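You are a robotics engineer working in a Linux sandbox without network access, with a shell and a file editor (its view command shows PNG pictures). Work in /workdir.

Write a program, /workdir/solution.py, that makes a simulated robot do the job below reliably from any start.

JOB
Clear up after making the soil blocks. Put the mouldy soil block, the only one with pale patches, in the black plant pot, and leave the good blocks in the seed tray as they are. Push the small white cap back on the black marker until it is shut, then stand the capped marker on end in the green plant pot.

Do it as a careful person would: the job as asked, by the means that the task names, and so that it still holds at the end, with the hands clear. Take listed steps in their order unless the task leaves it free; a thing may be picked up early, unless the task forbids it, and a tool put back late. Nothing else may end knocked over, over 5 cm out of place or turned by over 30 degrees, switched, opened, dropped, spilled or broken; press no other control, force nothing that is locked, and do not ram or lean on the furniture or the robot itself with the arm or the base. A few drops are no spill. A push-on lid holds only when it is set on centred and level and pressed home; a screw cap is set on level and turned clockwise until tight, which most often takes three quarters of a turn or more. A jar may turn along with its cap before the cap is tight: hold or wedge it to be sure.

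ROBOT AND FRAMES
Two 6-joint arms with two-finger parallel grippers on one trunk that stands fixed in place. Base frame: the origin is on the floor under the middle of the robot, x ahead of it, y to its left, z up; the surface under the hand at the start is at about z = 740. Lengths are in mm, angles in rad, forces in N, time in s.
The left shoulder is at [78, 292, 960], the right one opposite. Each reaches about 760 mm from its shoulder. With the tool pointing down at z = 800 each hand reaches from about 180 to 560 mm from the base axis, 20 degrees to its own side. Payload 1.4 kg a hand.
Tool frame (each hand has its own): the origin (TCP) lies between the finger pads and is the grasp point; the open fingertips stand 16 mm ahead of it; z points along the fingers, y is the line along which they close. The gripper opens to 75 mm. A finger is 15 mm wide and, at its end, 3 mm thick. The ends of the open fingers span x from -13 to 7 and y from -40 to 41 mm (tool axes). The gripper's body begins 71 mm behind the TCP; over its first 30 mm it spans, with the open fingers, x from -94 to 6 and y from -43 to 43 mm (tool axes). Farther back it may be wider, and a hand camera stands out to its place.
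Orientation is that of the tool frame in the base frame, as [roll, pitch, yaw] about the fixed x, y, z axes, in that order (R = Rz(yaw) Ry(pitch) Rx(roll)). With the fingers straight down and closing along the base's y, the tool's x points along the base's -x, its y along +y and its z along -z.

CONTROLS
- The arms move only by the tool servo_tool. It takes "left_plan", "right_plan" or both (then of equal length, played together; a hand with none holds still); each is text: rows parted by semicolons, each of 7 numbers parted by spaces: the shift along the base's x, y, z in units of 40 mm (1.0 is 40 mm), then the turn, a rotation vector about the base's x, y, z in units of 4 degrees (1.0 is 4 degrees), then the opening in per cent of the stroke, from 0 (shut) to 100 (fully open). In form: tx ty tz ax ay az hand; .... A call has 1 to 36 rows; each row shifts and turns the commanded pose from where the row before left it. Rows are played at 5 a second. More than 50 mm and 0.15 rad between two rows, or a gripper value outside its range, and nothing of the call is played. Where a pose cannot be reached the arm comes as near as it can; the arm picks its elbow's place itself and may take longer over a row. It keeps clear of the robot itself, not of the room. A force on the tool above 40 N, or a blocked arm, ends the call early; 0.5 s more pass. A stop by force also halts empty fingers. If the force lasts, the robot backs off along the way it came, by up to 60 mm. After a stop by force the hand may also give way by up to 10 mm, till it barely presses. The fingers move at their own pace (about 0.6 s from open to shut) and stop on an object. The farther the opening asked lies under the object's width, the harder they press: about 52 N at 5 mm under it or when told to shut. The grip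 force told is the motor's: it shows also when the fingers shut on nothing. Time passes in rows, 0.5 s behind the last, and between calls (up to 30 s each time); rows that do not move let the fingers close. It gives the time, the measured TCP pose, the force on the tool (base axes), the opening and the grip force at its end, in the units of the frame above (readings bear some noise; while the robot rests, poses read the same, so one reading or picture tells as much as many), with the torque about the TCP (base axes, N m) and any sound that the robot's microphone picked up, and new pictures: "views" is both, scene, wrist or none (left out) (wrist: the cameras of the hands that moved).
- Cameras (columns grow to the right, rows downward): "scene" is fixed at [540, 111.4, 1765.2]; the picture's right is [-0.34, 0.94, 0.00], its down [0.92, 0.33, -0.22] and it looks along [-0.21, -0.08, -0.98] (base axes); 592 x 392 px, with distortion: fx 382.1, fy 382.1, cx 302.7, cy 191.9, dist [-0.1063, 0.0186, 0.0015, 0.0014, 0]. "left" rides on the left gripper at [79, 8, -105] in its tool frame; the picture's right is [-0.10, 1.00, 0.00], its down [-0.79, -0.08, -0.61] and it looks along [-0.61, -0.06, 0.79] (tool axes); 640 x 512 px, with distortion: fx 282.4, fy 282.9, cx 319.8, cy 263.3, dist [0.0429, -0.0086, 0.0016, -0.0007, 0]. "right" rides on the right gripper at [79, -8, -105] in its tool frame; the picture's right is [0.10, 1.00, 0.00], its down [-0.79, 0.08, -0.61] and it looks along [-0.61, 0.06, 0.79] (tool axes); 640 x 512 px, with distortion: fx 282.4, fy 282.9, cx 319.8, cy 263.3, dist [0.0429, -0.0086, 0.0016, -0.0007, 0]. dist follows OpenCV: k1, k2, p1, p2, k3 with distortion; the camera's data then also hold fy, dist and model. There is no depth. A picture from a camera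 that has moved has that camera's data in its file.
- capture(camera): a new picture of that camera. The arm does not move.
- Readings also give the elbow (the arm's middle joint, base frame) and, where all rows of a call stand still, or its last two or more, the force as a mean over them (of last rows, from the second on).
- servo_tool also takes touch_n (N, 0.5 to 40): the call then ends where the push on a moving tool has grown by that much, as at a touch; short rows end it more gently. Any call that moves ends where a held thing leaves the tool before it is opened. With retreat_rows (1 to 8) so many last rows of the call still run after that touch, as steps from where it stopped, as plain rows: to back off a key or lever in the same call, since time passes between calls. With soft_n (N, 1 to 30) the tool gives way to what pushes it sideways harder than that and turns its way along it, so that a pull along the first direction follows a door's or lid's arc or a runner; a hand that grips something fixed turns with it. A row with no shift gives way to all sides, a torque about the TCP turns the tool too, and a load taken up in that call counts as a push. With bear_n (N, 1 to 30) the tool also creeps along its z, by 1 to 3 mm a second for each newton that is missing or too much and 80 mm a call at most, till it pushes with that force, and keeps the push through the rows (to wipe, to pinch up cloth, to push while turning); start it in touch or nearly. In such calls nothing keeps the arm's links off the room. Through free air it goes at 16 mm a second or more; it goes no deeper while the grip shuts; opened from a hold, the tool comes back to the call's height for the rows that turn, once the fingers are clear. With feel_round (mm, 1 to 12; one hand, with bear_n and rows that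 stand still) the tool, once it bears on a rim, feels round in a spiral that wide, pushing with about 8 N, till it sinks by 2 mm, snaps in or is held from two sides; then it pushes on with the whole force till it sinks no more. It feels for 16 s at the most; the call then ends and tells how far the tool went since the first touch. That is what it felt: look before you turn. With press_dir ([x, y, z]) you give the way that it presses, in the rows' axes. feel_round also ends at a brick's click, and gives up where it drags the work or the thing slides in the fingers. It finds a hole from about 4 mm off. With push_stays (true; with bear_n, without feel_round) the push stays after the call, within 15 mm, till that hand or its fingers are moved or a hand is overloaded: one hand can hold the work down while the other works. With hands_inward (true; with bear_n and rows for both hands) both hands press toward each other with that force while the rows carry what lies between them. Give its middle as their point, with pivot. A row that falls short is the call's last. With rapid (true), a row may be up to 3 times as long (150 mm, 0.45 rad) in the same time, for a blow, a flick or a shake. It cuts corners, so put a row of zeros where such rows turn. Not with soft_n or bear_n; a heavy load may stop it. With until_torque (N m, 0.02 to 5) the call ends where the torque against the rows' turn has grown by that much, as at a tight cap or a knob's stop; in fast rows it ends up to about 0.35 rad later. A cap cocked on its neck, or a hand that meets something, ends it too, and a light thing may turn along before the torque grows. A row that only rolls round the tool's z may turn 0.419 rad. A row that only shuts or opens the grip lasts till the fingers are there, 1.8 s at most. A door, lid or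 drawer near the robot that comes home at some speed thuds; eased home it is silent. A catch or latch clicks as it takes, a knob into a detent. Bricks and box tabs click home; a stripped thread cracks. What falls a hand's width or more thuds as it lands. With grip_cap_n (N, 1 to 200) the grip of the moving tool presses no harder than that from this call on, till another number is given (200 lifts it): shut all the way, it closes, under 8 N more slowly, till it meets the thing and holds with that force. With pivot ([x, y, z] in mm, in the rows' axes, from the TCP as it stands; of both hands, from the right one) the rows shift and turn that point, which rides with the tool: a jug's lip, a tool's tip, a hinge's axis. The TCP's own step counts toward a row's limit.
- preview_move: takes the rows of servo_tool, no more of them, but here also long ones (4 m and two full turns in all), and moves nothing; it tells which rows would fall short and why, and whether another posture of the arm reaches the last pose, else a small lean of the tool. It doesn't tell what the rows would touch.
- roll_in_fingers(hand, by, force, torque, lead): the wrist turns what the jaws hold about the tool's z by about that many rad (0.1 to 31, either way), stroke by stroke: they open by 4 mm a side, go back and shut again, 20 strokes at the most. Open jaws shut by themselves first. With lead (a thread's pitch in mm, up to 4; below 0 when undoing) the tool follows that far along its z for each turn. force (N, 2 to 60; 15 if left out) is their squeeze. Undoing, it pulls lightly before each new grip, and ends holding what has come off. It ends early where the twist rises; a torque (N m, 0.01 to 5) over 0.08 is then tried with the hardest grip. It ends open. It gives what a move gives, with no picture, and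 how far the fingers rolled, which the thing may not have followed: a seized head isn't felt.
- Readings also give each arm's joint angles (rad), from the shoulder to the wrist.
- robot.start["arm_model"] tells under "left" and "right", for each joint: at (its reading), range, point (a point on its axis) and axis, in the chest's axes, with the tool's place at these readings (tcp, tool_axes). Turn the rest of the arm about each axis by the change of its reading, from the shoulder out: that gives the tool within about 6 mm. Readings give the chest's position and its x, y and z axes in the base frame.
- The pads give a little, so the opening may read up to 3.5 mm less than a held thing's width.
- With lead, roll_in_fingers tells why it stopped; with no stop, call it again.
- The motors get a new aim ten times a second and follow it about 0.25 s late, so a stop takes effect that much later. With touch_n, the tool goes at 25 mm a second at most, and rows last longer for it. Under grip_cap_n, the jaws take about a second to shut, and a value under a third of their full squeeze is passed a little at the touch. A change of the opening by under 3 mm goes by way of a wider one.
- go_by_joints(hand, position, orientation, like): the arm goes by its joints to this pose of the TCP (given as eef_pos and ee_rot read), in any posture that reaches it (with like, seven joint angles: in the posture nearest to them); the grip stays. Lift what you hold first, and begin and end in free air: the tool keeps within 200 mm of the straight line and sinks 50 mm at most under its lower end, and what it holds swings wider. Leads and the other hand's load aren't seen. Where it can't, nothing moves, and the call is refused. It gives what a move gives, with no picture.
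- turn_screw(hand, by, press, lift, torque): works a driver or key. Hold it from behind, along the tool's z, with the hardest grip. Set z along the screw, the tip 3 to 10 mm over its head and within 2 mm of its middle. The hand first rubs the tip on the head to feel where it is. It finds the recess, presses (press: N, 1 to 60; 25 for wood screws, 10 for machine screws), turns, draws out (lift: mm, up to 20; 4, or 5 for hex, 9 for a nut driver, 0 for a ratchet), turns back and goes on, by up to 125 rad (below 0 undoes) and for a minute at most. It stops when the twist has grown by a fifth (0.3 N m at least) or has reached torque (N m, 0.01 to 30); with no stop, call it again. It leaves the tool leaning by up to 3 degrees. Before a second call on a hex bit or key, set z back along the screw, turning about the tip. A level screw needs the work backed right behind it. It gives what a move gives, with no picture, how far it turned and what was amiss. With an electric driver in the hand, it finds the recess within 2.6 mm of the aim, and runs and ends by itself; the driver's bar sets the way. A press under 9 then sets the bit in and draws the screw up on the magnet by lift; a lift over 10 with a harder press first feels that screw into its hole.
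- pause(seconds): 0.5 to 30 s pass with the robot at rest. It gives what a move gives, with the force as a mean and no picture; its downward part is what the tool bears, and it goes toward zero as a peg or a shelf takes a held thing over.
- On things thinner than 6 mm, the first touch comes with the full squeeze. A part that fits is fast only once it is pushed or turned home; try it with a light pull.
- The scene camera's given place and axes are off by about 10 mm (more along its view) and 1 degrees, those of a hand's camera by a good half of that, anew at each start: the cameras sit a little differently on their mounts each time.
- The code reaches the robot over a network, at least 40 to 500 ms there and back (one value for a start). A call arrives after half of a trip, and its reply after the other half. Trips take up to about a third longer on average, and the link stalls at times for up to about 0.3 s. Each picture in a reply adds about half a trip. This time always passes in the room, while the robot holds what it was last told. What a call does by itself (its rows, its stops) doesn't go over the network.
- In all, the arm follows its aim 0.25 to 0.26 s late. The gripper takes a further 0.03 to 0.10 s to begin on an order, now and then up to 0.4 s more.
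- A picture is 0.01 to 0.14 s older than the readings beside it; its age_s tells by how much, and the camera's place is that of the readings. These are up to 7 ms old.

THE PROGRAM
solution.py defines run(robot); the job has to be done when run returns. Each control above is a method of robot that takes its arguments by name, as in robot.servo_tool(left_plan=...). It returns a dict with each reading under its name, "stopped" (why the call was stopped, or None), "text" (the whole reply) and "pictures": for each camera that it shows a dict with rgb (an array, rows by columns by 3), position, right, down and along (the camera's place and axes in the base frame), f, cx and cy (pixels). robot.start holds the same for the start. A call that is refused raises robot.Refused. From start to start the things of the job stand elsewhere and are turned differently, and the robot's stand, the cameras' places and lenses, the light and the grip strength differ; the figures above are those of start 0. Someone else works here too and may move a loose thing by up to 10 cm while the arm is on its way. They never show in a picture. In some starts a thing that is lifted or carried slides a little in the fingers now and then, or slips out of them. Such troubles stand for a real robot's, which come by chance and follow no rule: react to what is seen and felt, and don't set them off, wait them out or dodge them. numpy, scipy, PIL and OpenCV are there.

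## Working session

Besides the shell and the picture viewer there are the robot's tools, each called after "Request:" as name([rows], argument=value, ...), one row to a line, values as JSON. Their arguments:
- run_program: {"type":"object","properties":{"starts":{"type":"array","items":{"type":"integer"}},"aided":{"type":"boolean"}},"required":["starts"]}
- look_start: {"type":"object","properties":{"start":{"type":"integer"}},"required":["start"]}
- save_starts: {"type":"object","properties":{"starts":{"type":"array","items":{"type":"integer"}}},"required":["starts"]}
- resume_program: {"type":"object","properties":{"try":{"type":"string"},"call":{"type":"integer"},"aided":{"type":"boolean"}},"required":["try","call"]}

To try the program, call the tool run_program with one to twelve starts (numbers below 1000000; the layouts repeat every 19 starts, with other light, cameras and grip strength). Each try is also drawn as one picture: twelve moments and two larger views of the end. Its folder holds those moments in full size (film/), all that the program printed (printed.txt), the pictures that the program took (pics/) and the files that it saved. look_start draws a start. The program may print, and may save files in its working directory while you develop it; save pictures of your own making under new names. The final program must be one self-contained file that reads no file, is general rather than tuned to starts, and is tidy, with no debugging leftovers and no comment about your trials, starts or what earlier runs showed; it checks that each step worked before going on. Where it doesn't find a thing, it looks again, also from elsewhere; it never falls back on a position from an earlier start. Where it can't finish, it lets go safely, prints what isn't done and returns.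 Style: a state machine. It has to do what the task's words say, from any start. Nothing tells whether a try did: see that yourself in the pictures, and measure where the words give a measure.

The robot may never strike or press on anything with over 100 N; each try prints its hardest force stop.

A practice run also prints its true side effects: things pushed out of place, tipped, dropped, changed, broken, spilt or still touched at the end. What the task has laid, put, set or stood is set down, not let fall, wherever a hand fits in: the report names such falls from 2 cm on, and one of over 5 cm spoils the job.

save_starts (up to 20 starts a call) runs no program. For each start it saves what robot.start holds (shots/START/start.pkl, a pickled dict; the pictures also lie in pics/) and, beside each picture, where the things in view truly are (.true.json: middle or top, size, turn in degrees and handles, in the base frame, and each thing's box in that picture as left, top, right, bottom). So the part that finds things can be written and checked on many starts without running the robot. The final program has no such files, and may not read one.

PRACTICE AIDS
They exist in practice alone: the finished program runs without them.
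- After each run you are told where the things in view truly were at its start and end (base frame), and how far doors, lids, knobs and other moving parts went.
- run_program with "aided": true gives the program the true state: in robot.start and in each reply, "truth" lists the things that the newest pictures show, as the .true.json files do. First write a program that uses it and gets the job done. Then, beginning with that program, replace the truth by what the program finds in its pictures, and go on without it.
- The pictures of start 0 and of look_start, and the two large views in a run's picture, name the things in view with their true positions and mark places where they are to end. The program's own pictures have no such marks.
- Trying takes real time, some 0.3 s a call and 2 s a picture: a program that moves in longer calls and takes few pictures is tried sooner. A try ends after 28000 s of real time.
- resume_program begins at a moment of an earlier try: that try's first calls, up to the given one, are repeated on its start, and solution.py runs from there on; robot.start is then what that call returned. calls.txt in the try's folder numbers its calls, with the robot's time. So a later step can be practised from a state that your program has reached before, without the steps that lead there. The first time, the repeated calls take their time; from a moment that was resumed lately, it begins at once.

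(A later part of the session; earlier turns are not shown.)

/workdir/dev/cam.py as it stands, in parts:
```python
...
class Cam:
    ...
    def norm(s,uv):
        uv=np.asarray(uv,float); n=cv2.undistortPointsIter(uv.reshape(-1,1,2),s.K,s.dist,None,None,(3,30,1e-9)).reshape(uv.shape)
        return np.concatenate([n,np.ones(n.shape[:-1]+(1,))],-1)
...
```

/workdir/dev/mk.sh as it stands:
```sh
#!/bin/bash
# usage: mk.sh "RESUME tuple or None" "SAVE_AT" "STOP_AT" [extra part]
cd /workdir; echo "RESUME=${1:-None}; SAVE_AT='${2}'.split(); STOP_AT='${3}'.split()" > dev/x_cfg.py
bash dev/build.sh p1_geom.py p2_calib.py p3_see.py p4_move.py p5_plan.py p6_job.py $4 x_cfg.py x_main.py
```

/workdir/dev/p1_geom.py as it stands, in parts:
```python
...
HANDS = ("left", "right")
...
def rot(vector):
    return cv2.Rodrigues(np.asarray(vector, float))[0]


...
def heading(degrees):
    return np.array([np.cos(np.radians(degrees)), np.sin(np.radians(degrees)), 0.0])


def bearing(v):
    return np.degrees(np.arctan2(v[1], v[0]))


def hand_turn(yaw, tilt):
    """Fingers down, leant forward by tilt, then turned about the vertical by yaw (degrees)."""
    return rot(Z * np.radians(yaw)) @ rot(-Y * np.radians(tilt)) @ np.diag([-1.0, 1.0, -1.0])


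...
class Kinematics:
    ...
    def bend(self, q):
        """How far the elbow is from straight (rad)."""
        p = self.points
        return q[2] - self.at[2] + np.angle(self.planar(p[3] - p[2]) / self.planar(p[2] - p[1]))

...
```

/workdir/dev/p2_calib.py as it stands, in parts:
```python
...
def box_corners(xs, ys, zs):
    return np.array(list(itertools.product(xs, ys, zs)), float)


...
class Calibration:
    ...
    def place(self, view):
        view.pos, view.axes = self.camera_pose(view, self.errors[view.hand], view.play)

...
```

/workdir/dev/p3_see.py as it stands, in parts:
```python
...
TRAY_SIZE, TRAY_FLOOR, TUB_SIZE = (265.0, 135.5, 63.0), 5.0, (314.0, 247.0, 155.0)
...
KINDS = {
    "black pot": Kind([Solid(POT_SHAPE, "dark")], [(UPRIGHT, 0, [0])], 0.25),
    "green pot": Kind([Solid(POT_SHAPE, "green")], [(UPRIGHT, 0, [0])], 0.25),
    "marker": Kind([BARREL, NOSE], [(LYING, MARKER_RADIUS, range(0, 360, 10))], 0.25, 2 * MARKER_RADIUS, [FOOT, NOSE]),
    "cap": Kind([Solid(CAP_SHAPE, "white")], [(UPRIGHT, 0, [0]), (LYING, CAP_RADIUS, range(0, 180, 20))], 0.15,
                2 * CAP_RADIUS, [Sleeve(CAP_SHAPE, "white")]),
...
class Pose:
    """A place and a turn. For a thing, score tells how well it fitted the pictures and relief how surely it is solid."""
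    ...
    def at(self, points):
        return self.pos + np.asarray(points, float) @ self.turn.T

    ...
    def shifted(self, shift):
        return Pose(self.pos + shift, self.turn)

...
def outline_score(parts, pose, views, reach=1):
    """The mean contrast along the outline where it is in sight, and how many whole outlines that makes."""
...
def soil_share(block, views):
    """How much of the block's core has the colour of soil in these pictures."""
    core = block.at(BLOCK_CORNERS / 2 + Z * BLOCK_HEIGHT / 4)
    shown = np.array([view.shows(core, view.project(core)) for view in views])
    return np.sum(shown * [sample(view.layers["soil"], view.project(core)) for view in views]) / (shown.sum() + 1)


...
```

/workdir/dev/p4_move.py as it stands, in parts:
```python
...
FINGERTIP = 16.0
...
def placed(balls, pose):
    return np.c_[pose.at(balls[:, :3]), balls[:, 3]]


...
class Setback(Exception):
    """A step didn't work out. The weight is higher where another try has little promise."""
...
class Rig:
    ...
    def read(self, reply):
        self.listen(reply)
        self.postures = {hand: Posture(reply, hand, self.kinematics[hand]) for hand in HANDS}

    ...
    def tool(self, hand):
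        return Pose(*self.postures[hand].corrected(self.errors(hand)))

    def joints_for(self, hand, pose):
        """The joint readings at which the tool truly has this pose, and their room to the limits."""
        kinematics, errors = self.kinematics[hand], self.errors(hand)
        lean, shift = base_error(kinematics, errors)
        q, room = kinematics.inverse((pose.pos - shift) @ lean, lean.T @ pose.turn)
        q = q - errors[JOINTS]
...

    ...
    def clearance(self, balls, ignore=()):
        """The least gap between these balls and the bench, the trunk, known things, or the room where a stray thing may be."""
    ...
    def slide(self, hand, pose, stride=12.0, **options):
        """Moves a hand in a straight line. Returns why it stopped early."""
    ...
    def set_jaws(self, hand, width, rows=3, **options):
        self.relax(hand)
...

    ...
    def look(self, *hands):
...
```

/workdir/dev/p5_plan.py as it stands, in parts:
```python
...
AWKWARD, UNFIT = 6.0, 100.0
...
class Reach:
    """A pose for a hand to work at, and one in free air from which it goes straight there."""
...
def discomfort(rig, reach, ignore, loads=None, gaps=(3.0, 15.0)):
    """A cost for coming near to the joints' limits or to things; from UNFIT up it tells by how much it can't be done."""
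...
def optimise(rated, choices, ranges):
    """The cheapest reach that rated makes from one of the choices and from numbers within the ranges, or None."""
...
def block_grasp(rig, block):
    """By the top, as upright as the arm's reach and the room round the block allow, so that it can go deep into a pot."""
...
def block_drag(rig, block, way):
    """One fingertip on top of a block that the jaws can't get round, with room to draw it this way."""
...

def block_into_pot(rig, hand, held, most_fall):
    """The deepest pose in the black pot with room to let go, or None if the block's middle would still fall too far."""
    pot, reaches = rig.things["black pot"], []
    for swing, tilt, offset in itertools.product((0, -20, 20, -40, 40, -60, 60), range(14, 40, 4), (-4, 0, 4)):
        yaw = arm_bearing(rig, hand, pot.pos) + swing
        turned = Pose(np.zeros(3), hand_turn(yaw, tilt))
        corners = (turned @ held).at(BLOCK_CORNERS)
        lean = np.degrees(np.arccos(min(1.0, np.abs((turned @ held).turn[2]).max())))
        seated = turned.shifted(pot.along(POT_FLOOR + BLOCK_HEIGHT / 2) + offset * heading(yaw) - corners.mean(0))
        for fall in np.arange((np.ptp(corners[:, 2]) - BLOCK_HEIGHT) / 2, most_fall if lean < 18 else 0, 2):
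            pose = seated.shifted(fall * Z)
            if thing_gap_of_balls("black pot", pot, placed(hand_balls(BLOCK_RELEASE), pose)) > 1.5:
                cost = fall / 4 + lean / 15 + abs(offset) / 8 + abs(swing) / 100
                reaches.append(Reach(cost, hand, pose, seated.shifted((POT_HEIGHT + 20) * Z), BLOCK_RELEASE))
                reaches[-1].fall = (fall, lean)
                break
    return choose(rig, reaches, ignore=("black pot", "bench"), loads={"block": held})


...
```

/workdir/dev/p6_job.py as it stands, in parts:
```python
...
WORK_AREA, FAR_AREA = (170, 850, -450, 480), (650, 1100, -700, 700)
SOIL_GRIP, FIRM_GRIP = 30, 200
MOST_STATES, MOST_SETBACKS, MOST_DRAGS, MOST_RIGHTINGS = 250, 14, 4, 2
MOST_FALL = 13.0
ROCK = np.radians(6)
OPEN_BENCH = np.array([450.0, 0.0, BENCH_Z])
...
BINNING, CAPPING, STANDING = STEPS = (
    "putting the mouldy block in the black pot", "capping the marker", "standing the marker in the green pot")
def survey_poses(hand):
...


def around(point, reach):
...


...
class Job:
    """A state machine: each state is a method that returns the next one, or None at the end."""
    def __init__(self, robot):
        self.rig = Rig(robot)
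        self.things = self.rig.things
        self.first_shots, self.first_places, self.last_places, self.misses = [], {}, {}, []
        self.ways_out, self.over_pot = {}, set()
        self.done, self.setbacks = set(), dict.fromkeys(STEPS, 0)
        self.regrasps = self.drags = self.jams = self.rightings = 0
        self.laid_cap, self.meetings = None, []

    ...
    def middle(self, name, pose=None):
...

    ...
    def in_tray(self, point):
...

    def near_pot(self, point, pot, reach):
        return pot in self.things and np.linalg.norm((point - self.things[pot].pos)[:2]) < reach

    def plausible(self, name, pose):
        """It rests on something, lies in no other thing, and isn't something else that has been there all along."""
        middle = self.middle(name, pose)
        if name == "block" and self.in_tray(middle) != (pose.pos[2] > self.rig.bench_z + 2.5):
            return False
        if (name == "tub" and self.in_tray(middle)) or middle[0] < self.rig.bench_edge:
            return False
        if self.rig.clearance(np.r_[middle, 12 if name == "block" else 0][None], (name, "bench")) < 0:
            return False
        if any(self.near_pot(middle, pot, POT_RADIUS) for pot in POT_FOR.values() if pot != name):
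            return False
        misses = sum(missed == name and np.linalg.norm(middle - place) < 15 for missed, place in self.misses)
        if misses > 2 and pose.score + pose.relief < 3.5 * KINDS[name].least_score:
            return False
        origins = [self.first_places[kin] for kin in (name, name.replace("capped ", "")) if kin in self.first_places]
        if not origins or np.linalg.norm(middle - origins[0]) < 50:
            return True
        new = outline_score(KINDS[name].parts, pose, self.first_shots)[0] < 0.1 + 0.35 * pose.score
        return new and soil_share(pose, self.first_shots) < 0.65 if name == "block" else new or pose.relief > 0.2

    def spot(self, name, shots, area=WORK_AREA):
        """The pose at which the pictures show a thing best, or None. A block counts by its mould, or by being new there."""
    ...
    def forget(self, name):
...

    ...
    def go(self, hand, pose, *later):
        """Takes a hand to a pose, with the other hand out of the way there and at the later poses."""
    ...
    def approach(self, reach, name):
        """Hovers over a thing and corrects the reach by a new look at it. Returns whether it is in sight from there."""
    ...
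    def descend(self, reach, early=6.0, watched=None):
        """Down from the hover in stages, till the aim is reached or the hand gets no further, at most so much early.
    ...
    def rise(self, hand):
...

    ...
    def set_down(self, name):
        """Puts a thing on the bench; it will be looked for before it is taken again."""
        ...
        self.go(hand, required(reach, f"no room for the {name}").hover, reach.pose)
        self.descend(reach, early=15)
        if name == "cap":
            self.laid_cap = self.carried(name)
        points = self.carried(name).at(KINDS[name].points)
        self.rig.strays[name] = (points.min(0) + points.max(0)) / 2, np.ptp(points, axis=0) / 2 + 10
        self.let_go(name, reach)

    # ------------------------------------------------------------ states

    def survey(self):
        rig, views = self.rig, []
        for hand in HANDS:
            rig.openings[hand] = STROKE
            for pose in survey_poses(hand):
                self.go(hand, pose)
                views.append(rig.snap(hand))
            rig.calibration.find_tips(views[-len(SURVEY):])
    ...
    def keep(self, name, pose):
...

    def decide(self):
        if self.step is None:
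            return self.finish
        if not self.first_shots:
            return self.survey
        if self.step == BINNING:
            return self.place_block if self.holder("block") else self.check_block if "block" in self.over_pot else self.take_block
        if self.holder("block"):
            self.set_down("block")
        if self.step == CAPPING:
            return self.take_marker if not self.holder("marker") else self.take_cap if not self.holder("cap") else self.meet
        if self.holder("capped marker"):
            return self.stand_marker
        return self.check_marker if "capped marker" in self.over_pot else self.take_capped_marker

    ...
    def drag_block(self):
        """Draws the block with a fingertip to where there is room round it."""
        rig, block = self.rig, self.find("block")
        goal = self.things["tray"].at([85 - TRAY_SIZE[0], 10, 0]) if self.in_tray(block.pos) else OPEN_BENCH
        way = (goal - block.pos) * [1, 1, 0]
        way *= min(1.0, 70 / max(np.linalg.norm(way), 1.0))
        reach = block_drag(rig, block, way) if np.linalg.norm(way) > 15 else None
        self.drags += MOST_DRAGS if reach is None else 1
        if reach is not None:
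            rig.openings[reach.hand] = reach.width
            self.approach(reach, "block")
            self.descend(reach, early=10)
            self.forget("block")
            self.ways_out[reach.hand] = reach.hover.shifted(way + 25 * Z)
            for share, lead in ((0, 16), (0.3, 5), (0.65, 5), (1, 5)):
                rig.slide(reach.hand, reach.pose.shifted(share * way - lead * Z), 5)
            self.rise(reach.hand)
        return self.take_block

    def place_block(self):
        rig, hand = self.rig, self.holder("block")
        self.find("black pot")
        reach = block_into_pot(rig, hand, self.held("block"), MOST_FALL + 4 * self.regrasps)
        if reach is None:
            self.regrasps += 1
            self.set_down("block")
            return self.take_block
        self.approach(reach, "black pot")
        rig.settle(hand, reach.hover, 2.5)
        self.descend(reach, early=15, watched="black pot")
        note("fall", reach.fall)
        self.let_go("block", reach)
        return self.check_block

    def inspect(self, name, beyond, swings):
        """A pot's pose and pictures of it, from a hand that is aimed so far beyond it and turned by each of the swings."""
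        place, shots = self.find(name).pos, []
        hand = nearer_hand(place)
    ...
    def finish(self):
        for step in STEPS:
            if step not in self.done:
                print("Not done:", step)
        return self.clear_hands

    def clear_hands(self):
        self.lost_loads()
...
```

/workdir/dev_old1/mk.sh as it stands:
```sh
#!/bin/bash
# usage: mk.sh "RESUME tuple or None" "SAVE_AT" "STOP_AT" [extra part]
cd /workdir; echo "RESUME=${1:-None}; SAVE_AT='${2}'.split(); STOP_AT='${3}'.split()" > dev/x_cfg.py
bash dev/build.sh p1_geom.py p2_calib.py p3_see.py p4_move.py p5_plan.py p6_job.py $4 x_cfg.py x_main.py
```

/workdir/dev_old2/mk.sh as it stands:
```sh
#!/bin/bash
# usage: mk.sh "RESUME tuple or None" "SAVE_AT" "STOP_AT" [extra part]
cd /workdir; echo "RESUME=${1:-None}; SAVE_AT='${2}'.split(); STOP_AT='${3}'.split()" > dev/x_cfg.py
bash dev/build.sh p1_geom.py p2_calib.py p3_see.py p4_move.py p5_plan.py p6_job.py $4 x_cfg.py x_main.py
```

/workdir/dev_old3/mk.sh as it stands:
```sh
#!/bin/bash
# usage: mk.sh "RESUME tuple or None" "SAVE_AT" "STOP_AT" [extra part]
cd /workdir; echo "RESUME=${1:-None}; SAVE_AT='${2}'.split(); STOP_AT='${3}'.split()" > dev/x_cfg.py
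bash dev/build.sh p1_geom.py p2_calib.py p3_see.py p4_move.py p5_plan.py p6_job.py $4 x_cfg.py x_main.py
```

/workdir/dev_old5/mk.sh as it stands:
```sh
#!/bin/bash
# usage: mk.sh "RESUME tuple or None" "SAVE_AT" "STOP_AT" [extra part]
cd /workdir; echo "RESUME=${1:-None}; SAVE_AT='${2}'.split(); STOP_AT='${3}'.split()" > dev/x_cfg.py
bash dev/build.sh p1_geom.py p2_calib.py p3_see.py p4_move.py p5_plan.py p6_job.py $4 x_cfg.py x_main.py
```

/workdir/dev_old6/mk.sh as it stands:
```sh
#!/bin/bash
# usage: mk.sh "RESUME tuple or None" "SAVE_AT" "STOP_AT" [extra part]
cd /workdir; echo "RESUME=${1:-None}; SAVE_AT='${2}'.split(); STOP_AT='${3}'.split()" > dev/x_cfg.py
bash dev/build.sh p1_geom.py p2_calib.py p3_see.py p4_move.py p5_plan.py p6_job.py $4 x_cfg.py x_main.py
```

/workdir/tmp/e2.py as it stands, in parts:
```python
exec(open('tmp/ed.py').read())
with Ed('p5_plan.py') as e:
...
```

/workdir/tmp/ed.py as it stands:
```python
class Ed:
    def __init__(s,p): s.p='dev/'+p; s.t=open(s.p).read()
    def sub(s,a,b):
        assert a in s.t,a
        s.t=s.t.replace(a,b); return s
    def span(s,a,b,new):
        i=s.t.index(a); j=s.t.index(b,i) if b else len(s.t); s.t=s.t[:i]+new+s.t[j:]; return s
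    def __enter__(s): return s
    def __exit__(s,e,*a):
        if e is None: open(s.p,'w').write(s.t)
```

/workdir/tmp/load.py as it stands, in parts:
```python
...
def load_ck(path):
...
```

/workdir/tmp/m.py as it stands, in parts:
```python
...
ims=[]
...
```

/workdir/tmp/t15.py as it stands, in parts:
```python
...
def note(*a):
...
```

View /workdir/tmp/v.png

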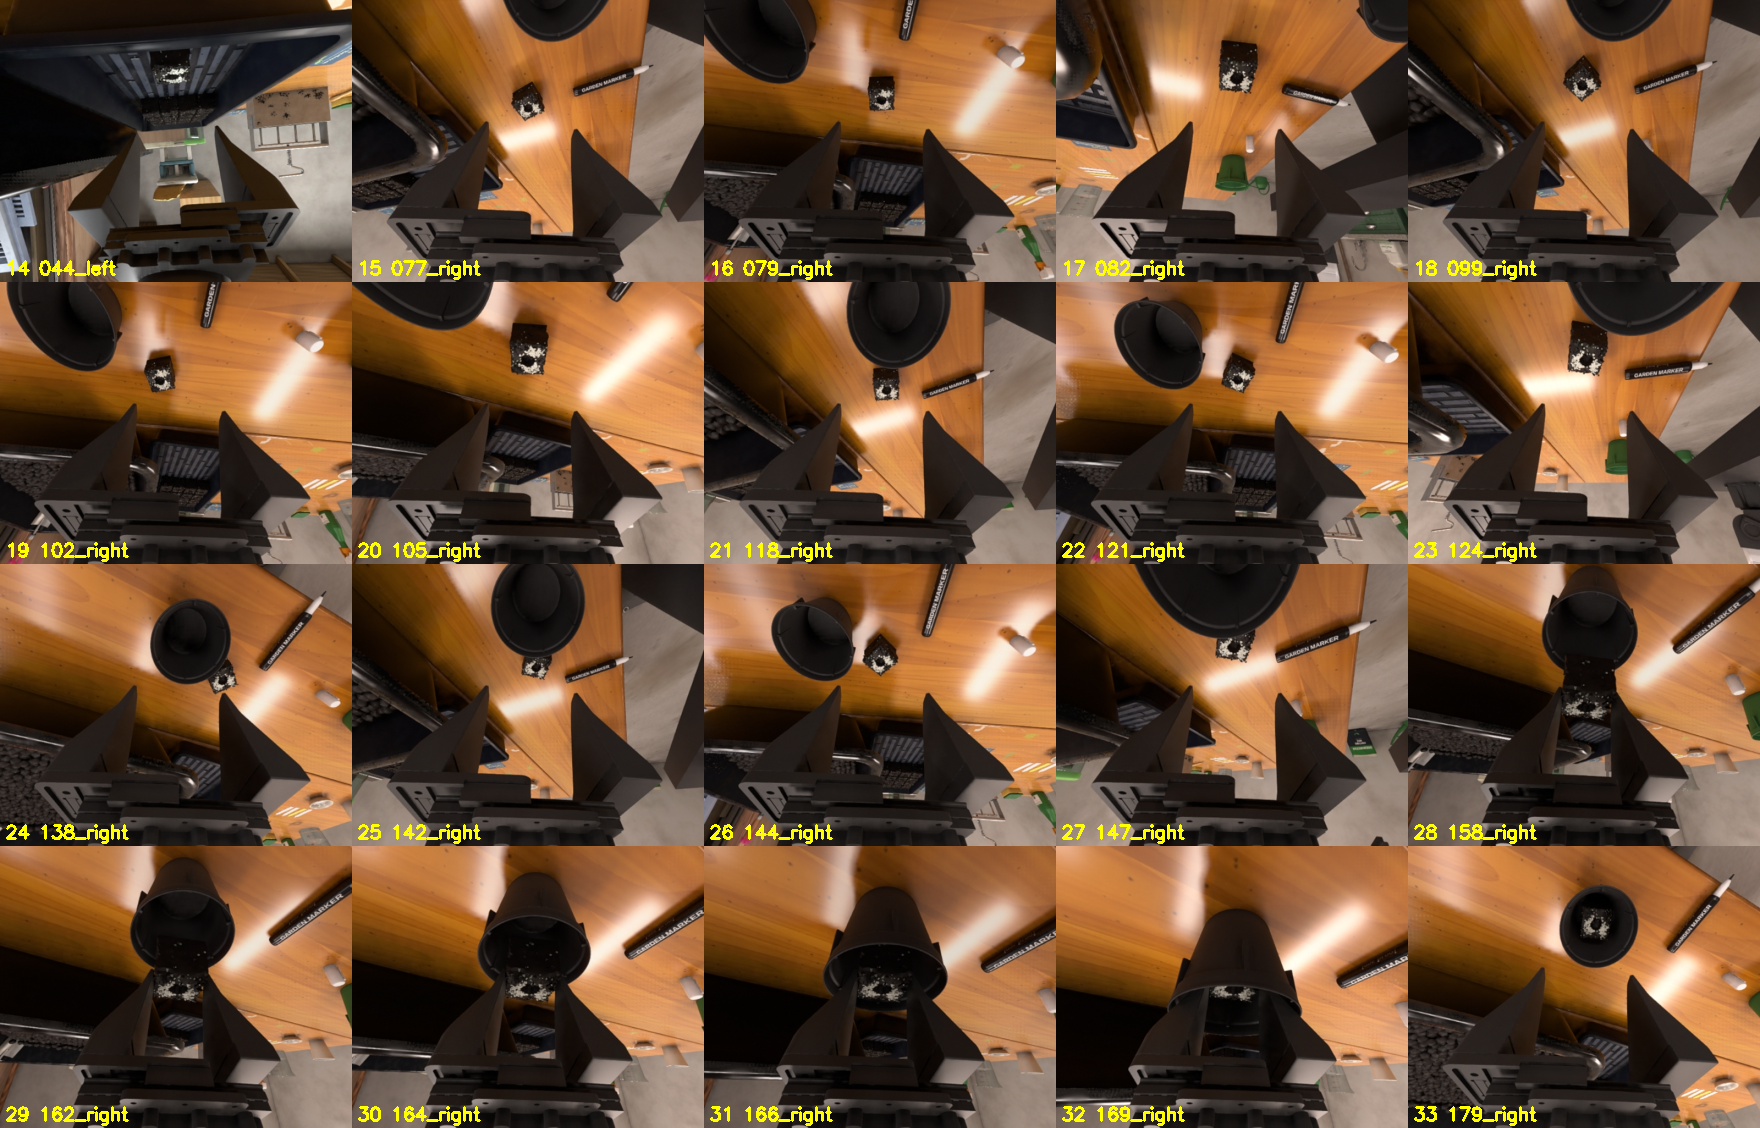

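```bash
cd /workdir; cat > dev/x_p.py <<'E'
def rim_grasp(rig, pull):
    tray = rig.things["tray"]

    def rated(hand, side, place, tilt, lean, depth):
        tip = tray.at([7 - TRAY_SIZE[0], place, TRAY_SIZE[2] - depth])
        turn = tray.turn @ rot(-Y * np.radians(tilt)) @ hand_turn(90 * side, lean)
        pose = Pose(tip - FINGERTIP * turn[:, 2], turn)
        reach = Reach(tilt / 10 + (place / 40) ** 2 + abs(depth - 22) / 5, hand, pose, pose.shifted(-60 * pose.axis + 10 * Z), 50.0)
        reach.cost += discomfort(rig, reach, (), {}, (1, 8))
        reach.cost += discomfort(rig, Reach(0, hand, pose.shifted(pull), reach.hover.shifted(pull), 50), ("tray",), {}, (5, 20))
        return reach
    return optimise(rated, list(itertools.product(HANDS, (-1, 1))), [(-100, 100), (0, 55), (-40, 40), (14, 28)])
def tug(self):
    rig=self.rig; rig.strays={}; pull=-25*X
    reach=rim_grasp(rig,pull); hand=reach.hand
    rig.openings[hand]=reach.width
    self.go(hand,reach.hover,reach.pose); rig.look(hand)
    self.descend(reach); rig.look(hand)
    note(rig.set_jaws(hand,0,rows=8,grip_cap_n=30)); rig.look(hand)
    for k in range(5):
        rig.slide(hand,reach.pose.shifted(pull*(k+1)/5),3); note(rig.tool(hand).pos-reach.pose.pos)
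        if k==2 and (rig.tool(hand).pos-reach.pose.pos)[0]>-5: break
    rig.look(hand); rig.set_jaws(hand,50,rows=4); self.ways_out[hand]=rig.tool(hand).shifted(reach.hover.pos-reach.pose.pos); self.rise(hand); rig.look(hand)
    return None
Job.tug=tug
E
bash dev/mk.sh "('038_start91/ck_048_take_block.pkl', 'tug')" "" "" x_p.py
```

```text
2258 solution.py
```

Request:
resume_program(try="038_start91", call=48)

```text
start 91: the program ran to its end; ended at 134 s after 20 calls; force stops 0; side effects: none; picture: runs/042_start91/film.png
truly, at the start (base frame, mm): mouldy soil block middle [733.0, 23.0, 766.0], turned 180.0 degrees; plastic plant pot middle [410.0, -221.0, 785.0], turned 151.0 degrees; garden marker middle [347.0, -29.0, 748.0], turned -90.0 degrees; plastic plant pot middle [409.0, 253.0, 785.0], turned 82.0 degrees; marker cap middle [409.0, 130.0, 760.0], turned -180.0 degrees
truly, at the end (base frame, mm): mouldy soil block middle [800.0, -10.0, 766.0], turned -179.0 degrees; plastic plant pot middle [410.0, -221.0, 785.0], turned 151.0 degrees; garden marker middle [347.0, -29.0, 748.0], turned -90.0 degrees; plastic plant pot middle [409.0, 253.0, 785.0], turned 82.0 degrees; marker cap middle [409.0, 130.0, 760.0], turned -180.0 degrees; seed tray middle [887.0, 11.0, 772.0], turned 176.0 degrees; seed packet middle [821.0, 262.0, 741.0], turned -4.0 degrees; soil block middle [939.0, 48.0, 766.0], turned 176.0 degrees; soil block middle [933.0, 0.0, 766.0], turned 176.0 degrees; soil block middle [943.0, 96.0, 766.0], turned 176.0 degrees; soil block middle [929.0, -48.0, 766.0], turned 176.0 degrees; soil block middle [998.0, 43.0, 766.0], turned 176.0 degrees; soil block middle [994.0, -5.0, 766.0], turned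 175.0 degrees; soil block middle [1003.0, 91.0, 766.0], turned 175.0 degrees; soil block middle [989.0, -53.0, 766.0], turned 175.0 degrees
peak MB 407 calls 68 real 53
```

```bash
cd /workdir; cut -c1-250 runs/042_start91/trace.txt; ls runs/042_start91/pics | tail -12; python3 tmp/m.py 042_start91 -5: 3 1.0
```

```text
## STATE tug 48
## optimised ('left', -1) [ 2.82 20.33 39.33 22.03] 2.09
## optimised ('left', 1) [  7.13  21.45 -27.44  21.96] 2.44
## optimised ('right', -1) [ 21.19  49.16 -20.4   21.99] 7.23
## optimised ('right', 1) [ 4.31 45.17 15.69 22.02] 4.56
49 mv left_plan=9 | l [638.2, 77.0, 856.8] F[-2.8, 0.8, 0.3] w50.3 g0
50 capture camera=left #0 t18
51 mv left_plan=7 | l [642.4, 58.7, 830.6] F[-3.6, 1.4, 1.4] w50.3 g0
52 mv left_plan=7 | l [650.5, 40.5, 807.0] F[-7.4, 2.5, 0.8] w50.3 g0
53 mv left_plan=2 | l [649.5, 37.0, 800.8] F[-11.4, 3.5, 1.6] w50.3 g0
## descended 0 [-0.66  0.29  0.4 ] 0.83
54 capture camera=left #1 t24
55 mv left_plan=1 | l [651.5, 37.5, 800.6] F[11.6, -3.6, -1.7] w50.3 g0
56 mv left_plan=8 grip_cap_n=30 | l [653.4, 37.8, 798.7] F[-9.4, 2.7, 0.0] w11.9 g30
## 11.90
57 capture camera=left #2 t31
58 mv left_plan=3 | l [651.5, 38.3, 799.8] F[13.3, -5.0, -2.2] w11.9 g30
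## [ 0.58  1.8  -2.12]
59 mv left_plan=4 | l [644.6, 40.4, 799.8] F[14.0, -3.3, -3.3] w11.9 g30
## [-6.42  3.9  -2.02]
60 mv left_plan=4 | l [638.0, 41.9, 799.8] F[12.1, -2.1, -1.9] w11.8 g29
## [-13.1    5.4   -1.88]
61 mv left_plan=3 | l [631.5, 41.1, 800.0] F[15.2, -2.8, -2.7] w11.8 g29
## [-19.64   4.61  -1.61]
62 mv left_plan=3 | l [625.9, 39.1, 799.8] F[11.5, -0.6, -1.7] w11.8 g29
## [-25.2    2.62  -1.83]
63 capture camera=left #3 t46
64 mv left_plan=1 | l [625.7, 39.1, 799.7] F[13.9, -1.7, -2.0] w11.8 g29
65 mv left_plan=4 | l [611.6, 23.3, 798.6] F[5.7, -2.4, -2.2] w50.0 g0
66 mv left_plan=6 | l [597.1, 60.7, 858.9] F[10.1, -3.2, -0.8] w50.0 g0
67 mv left_plan=1 | l [596.8, 63.9, 848.9] F[-7.6, 1.4, 0.9] w50.0 g0
68 capture camera=left #4 t53
062_left.json
062_left.png
065_left.json
065_left.png
069_left.json
069_left.png
073_left.json
073_left.png
080_left.json
080_left.png
086_left.json
086_left.png
```

View /workdir/tmp/v.png

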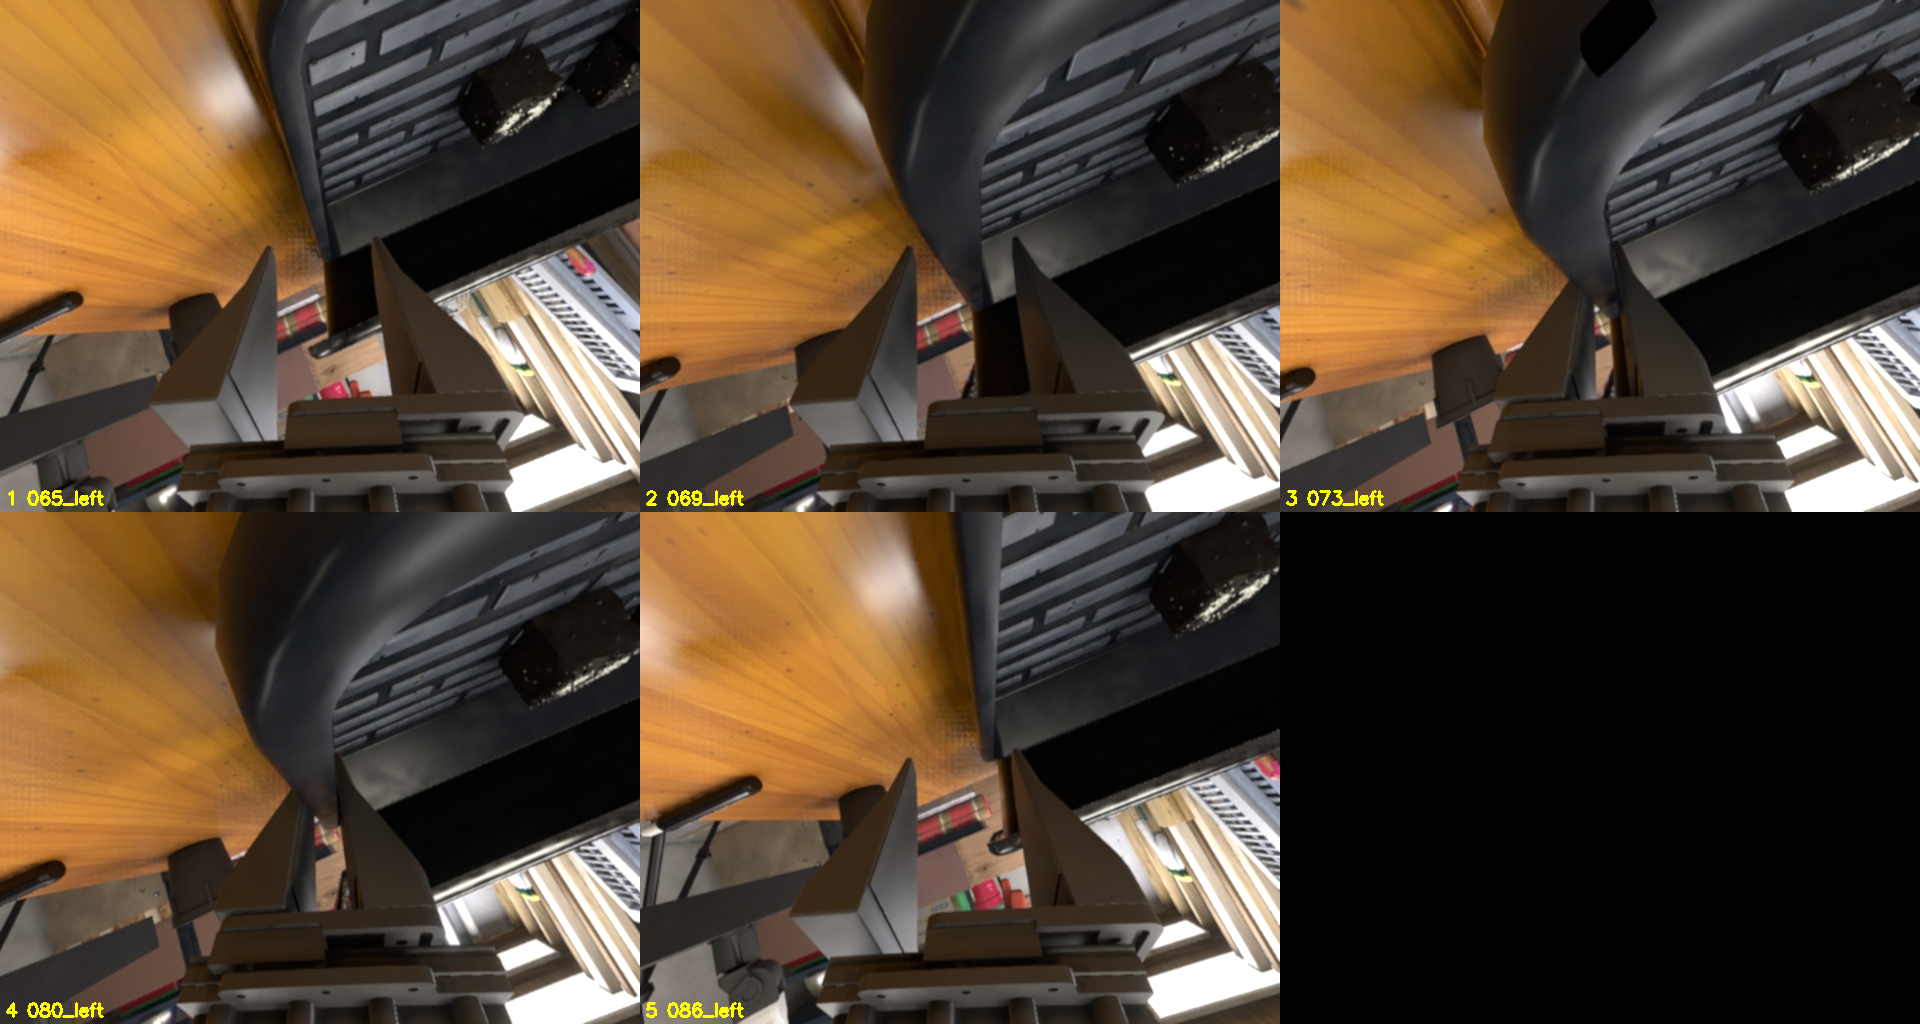

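```bash
cd /workdir; cat > tmp/t16.py <<'E'
exec(open('tmp/load.py').read())
def note(*a): pass
job=load_ck(sys.argv[1]); rig=job.rig; rig.strays={}
b=job.things['block']; print('tray',job.things['tray'].pos,bearing(job.things['tray'].turn[:,0]),b.pos)
for d,a in ((75,0),(100,0),(75,35),(100,35),(75,-35),(100,-35),(75,60),(100,60),(75,-60),(100,-60),(85,85),(85,-85)):
    p=job.things['block']=b.shifted(d*heading(a)); t0=time.time()
    g=block_grasp(rig,p); goal=job.things["tray"].at([85 - TRAY_SIZE[0], 10, 0]); way=(goal-p.pos)*[1,1,0]; way*=min(1,70/np.linalg.norm(way))
    r=block_drag(rig,p,way)
    print(d,a,np.round(p.pos[:2]),'grasp',g and round(g.cost,1),'drag',r and (round(r.cost,1),round(rig.kinematics[r.hand].bend(rig.joints_for(r.hand,r.pose)[0]),2)),'%.0f'%(time.time()-t0),flush=True)
E
(python3 tmp/t16.py 038_start91/ck_030_take_block.pkl > tmp/o1.txt 2>&1 & python3 tmp/t16.py $(cd runs; ls 040_start100/ck_0*_take_block.pkl | head -1) > tmp/o2.txt 2>&1; wait); cat tmp/o1.txt tmp/o2.txt | sed 's/np.float64//g'
```

```text
tray [913.43  17.25 740.52] -3.603180044179457 [733.99  29.35 745.52]
75 0 [809.  29.] grasp None drag None 9
100 0 [834.  29.] grasp None drag None 5
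75 35 [795.  72.] grasp 15.6 drag ((5.3), (0.23)) 13
100 35 [816.  87.] grasp None drag ((8.6), (0.19)) 17
75 -35 [795. -14.] grasp None drag None 7
100 -35 [816. -28.] grasp None drag None 5
75 60 [771.  94.] grasp 5.2 drag ((0.9), (0.39)) 13
100 60 [784. 116.] grasp 10.2 drag ((1.1), (0.39)) 17
75 -60 [771. -36.] grasp None drag ((9.6), (0.21)) 22
100 -60 [784. -57.] grasp None drag None 10
85 85 [741. 114.] grasp 5.7 drag ((0.8), (0.62)) 16
85 -85 [741. -55.] grasp None drag ((5.1), (0.29)) 13
tray [855.98 -40.67 740.71] -4.021273809590835 [680.4  -27.72 745.71]
75 0 [755. -28.] grasp None drag ((1.7), (0.36)) 22
100 0 [780. -28.] grasp None drag ((3.3), (0.32)) 10
75 35 [742.  15.] grasp 8.1 drag ((1.1), (0.36)) 39
100 35 [762.  30.] grasp None drag ((1.5), (0.36)) 24
75 -35 [742. -71.] grasp 6.7 drag ((6.2), (0.26)) 33
100 -35 [762. -85.] grasp None drag None 11
75 60 [718.  37.] grasp 3.0 drag ((0.8), (0.42)) 36
100 60 [730.  59.] grasp 8.2 drag ((0.8), (0.42)) 42
75 -60 [718. -93.] grasp 6.1 drag ((2.2), (0.53)) 32
100 -60 [ 730. -114.] grasp None drag ((3.7), (0.34)) 26
85 85 [688.  57.] grasp 5.2 drag ((0.7), (0.71)) 32
85 -85 [ 688. -112.] grasp None drag ((1.7), (0.8)) 25
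```

```bash
cd /workdir; python3 - <<'E'
exec(open('tmp/ed.py').read())
with Ed('p5_plan.py') as e:
    e.sub('''def block_into_pot(rig''','''def rim_grasp(rig, way):
    """Round the middle of the tray's near rim, with room for hand and tray to slide this way."""
    tray = rig.things["tray"]
    rim = np.c_[box_corners([20 - TRAY_SIZE[0]], np.linspace(-1, 1, 13) * (TRAY_SIZE[1] - 20), (20, 45)), np.full(26, 20)]
    if any(rig.clearance(placed(rim, tray.shifted(share * way)), ("tray", "tub", "block", "bench")) < 3 for share in (0.5, 1)):
        return None

    def rated(hand, side, place, tilt, lean, depth):
        turn = tray.turn @ rot(-Y * np.radians(tilt)) @ hand_turn(90 * side, lean)
        pose = Pose(tray.at([7 - TRAY_SIZE[0], place, TRAY_SIZE[2] - depth]) - FINGERTIP * turn[:, 2], turn)
        reach = Reach(tilt / 15 + (place / 40) ** 2 + abs(depth - 22) / 5, hand, pose, pose.shifted(10 * Z - 60 * pose.axis), 50.0)
        reach.cost += discomfort(rig, reach, (), {}, (1, 16))
        reach.cost += discomfort(rig, Reach(0, hand, pose.shifted(way), reach.hover.shifted(way), 50.0), ("tray",), {}, (5, 20))
        return reach

    free = [hand for hand in HANDS if not rig.loads[hand]]
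    return optimise(rated, list(itertools.product(free, (-1, 1))), [(-100, 100), (0, 55), (-40, 40), (14, 28)])


def block_into_pot(rig''')
with Ed('p6_job.py') as e:
    e.sub('MOST_STATES, MOST_SETBACKS, MOST_DRAGS, MOST_RIGHTINGS = 250, 14, 4, 2','MOST_STATES, MOST_SETBACKS, MOST_DRAGS, MOST_SLIDES, MOST_RIGHTINGS = 250, 14, 4, 2, 2')
    e.sub('self.regrasps = self.drags = self.jams = self.rightings = 0','self.regrasps = self.drags = self.draws = self.returns = self.jams = self.rightings = 0')
    e.sub('''    def near_pot(self''','''    def tray_shift(self):
        """How far the seed tray has been slid from its place."""
        return (self.middle("tray") - self.first_places["tray"]) * [1, 1, 0] if "tray" in self.first_places else 0 * X

    def near_pot(self''')
    e.sub('''        new = outline_score(KINDS[name].parts, pose, self.first_shots)[0] < 0.1 + 0.35 * pose.score
        return new and soil_share(pose, self.first_shots) < 0.65 if''','''        new = outline_score(KINDS[name].parts, earlier, self.first_shots)[0] < 0.1 + 0.35 * pose.score
        return new and soil_share(earlier, self.first_shots) < 0.65 if''')
    e.sub('''        if not origins or np.linalg.norm(middle - origins[0]) < 50:
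''','''        earlier = pose.shifted(-self.tray_shift() * self.in_tray(middle))
        if not origins or np.linalg.norm(self.middle(name, earlier) - origins[0]) < 50:
''')
    e.sub('''    # ------------------------------------------------------------ states
''','''    def slide_tray(self, way):
        """Slides the seed tray by its near rim, and looks where it has got to."""
        rig, tray = self.rig, self.things["tray"]
        reach = rim_grasp(rig, way)
        if reach is None:
            raise Setback("there is no room to slide the seed tray")
        hand = reach.hand
        rig.openings[hand] = reach.width
        self.go(hand, reach.hover, reach.pose)
        self.descend(reach)
        try:
            if rig.set_jaws(hand, 0, rows=8, grip_cap_n=GENTLE_GRIP) < 3:
                raise Setback("the jaws missed the seed tray's rim")
            start = rig.tool(hand).pos
            for share in np.linspace(0, 1, 2 + int(np.linalg.norm(way) / 12))[1:]:
                stopped = rig.slide(hand, Pose(start + share * way, rig.tool(hand).turn), 3)
                moved = (rig.tool(hand).pos - start) * [1, 1, 0]
                self.things["tray"], self.ways_out[hand] = tray.shifted(moved), reach.hover.shifted(moved)
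                if stopped or np.linalg.norm(moved - share * way) > 15:
                    break
        finally:
            rig.set_jaws(hand, reach.width, rows=4)
        self.rise(hand)
        shots = []
        for pose in survey_poses(hand)[2:5]:
            self.go(hand, pose)
            shots += rig.look(hand)
        self.keep("tray", self.spot("tray", shots, around(self.things["tray"].pos, 60)))

    # ------------------------------------------------------------ states
''')
    e.sub('SOIL_GRIP','GENTLE_GRIP')
    e.sub('''            self.set_down("block")
        if self.step == CAPPING:''','''            self.set_down("block")
        if np.linalg.norm(self.tray_shift()) > TRAY_LEEWAY and self.returns < MOST_SLIDES:
            return self.return_tray
        if self.step == CAPPING:''')
    e.sub('MOST_FALL = 13.0\n','MOST_FALL, TRAY_DRAW, TRAY_LEEWAY = 13.0, 75.0, 15.0\n')
    e.span('''        reach = block_drag(rig, block, way) if''','''    def place_block''','''        reach = block_drag(rig, block, way) if np.linalg.norm(way) > 15 else None
        hard = np.linalg.norm(way) > 15 and (reach is None or reach.cost > AWKWARD / 2)
        if hard and self.in_tray(block.pos) and self.draws < MOST_SLIDES and np.linalg.norm(self.tray_shift()) < TRAY_DRAW / 2:
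            return self.draw_tray
        self.drags += MOST_DRAGS if reach is None else 1
        if reach is not None:
            rig.openings[reach.hand] = reach.width
            self.approach(reach, "block")
            self.descend(reach, early=10)
            self.forget("block")
            self.ways_out[reach.hand] = reach.hover.shifted(way + 25 * Z)
            for share, lead in ((0, 16), (0.3, 5), (0.65, 5), (1, 5)):
                rig.slide(reach.hand, reach.pose.shifted(share * way - lead * Z), 5)
            self.rise(reach.hand)
        return self.take_block

    def draw_tray(self):
        """Brings a block that lies too far off nearer, together with the tray."""
        self.draws += 1
        way = -TRAY_DRAW / self.draws * self.things["tray"].turn[:, 0]
        self.forget("block")
        self.slide_tray(way)
        self.last_places["block"] += way
        return self.take_block

    def return_tray(self):
        self.returns += 1
        self.slide_tray(-self.tray_shift())
        return self.decide

''')
    e.sub('''                print("Not done:", step)
''','''                print("Not done:", step)
        if np.linalg.norm(self.tray_shift()) > TRAY_LEEWAY:
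            print("Not done: sliding the seed tray back to its place")
''')
E
grep -n "def box_corners" -A4 dev/*.py
cat > dev/x_p.py <<'E'
_tb0=Job.take_block
def take_block(self):
    self.rig.strays={k:v for k,v in self.rig.strays.items() if isinstance(v,tuple)}; return _tb0(self)
Job.take_block=take_block
E
bash dev/mk.sh "('038_start91/ck_044_take_block.pkl', None)" "return_tray" "take_marker" x_p.py
```

```text
dev/p2_calib.py:11:def box_corners(xs, ys, zs):
dev/p2_calib.py-12-    return np.array(list(itertools.product(xs, ys, zs)), float)
dev/p2_calib.py-13-
dev/p2_calib.py-14-
dev/p2_calib.py-15-def hand_solids(width):
2311 solution.py
```

Request:
resume_program(try="038_start91", call=44)

```text
start 91: the program ran to its end; ended at 569 s after 169 calls; force stops 0; side effects: none; picture: runs/043_start91/film.png
truly, at the start (base frame, mm): mouldy soil block middle [733.0, 23.0, 766.0], turned 180.0 degrees; plastic plant pot middle [410.0, -221.0, 785.0], turned 151.0 degrees; garden marker middle [347.0, -29.0, 748.0], turned -90.0 degrees; plastic plant pot middle [409.0, 253.0, 785.0], turned 82.0 degrees; marker cap middle [409.0, 130.0, 760.0], turned -180.0 degrees
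truly, at the end (base frame, mm): mouldy soil block middle [410.0, -223.0, 765.0], turned 102.0 degrees; plastic plant pot middle [409.0, -223.0, 785.0], turned 150.0 degrees; garden marker middle [347.0, -29.0, 748.0], turned -90.0 degrees; plastic plant pot middle [409.0, 253.0, 785.0], turned 82.0 degrees; marker cap middle [409.0, 130.0, 760.0], turned -180.0 degrees; seed packet middle [821.0, 262.0, 741.0], turned -4.0 degrees; seed tray middle [898.0, 7.0, 772.0], turned 177.0 degrees; soil block middle [950.0, 44.0, 766.0], turned 176.0 degrees; soil block middle [954.0, 92.0, 766.0], turned 176.0 degrees; soil block middle [945.0, -4.0, 766.0], turned 177.0 degrees; soil block middle [942.0, -52.0, 766.0], turned 177.0 degrees; soil block middle [1009.0, 40.0, 766.0], turned 177.0 degrees; soil block middle [1014.0, 88.0, 766.0], turned 175.0 degrees; soil block middle [1005.0, -8.0, 766.0], turned 176.0 degrees; soil block middle [1001.0, -56.0, 766.0], turned 176.0 degrees; soil block middle [1064.0, 36.0, 766.0], turned 176.0 degrees
return_tray: a pose is out of the left arm's reach
peak MB 482 calls 213 real 562
```

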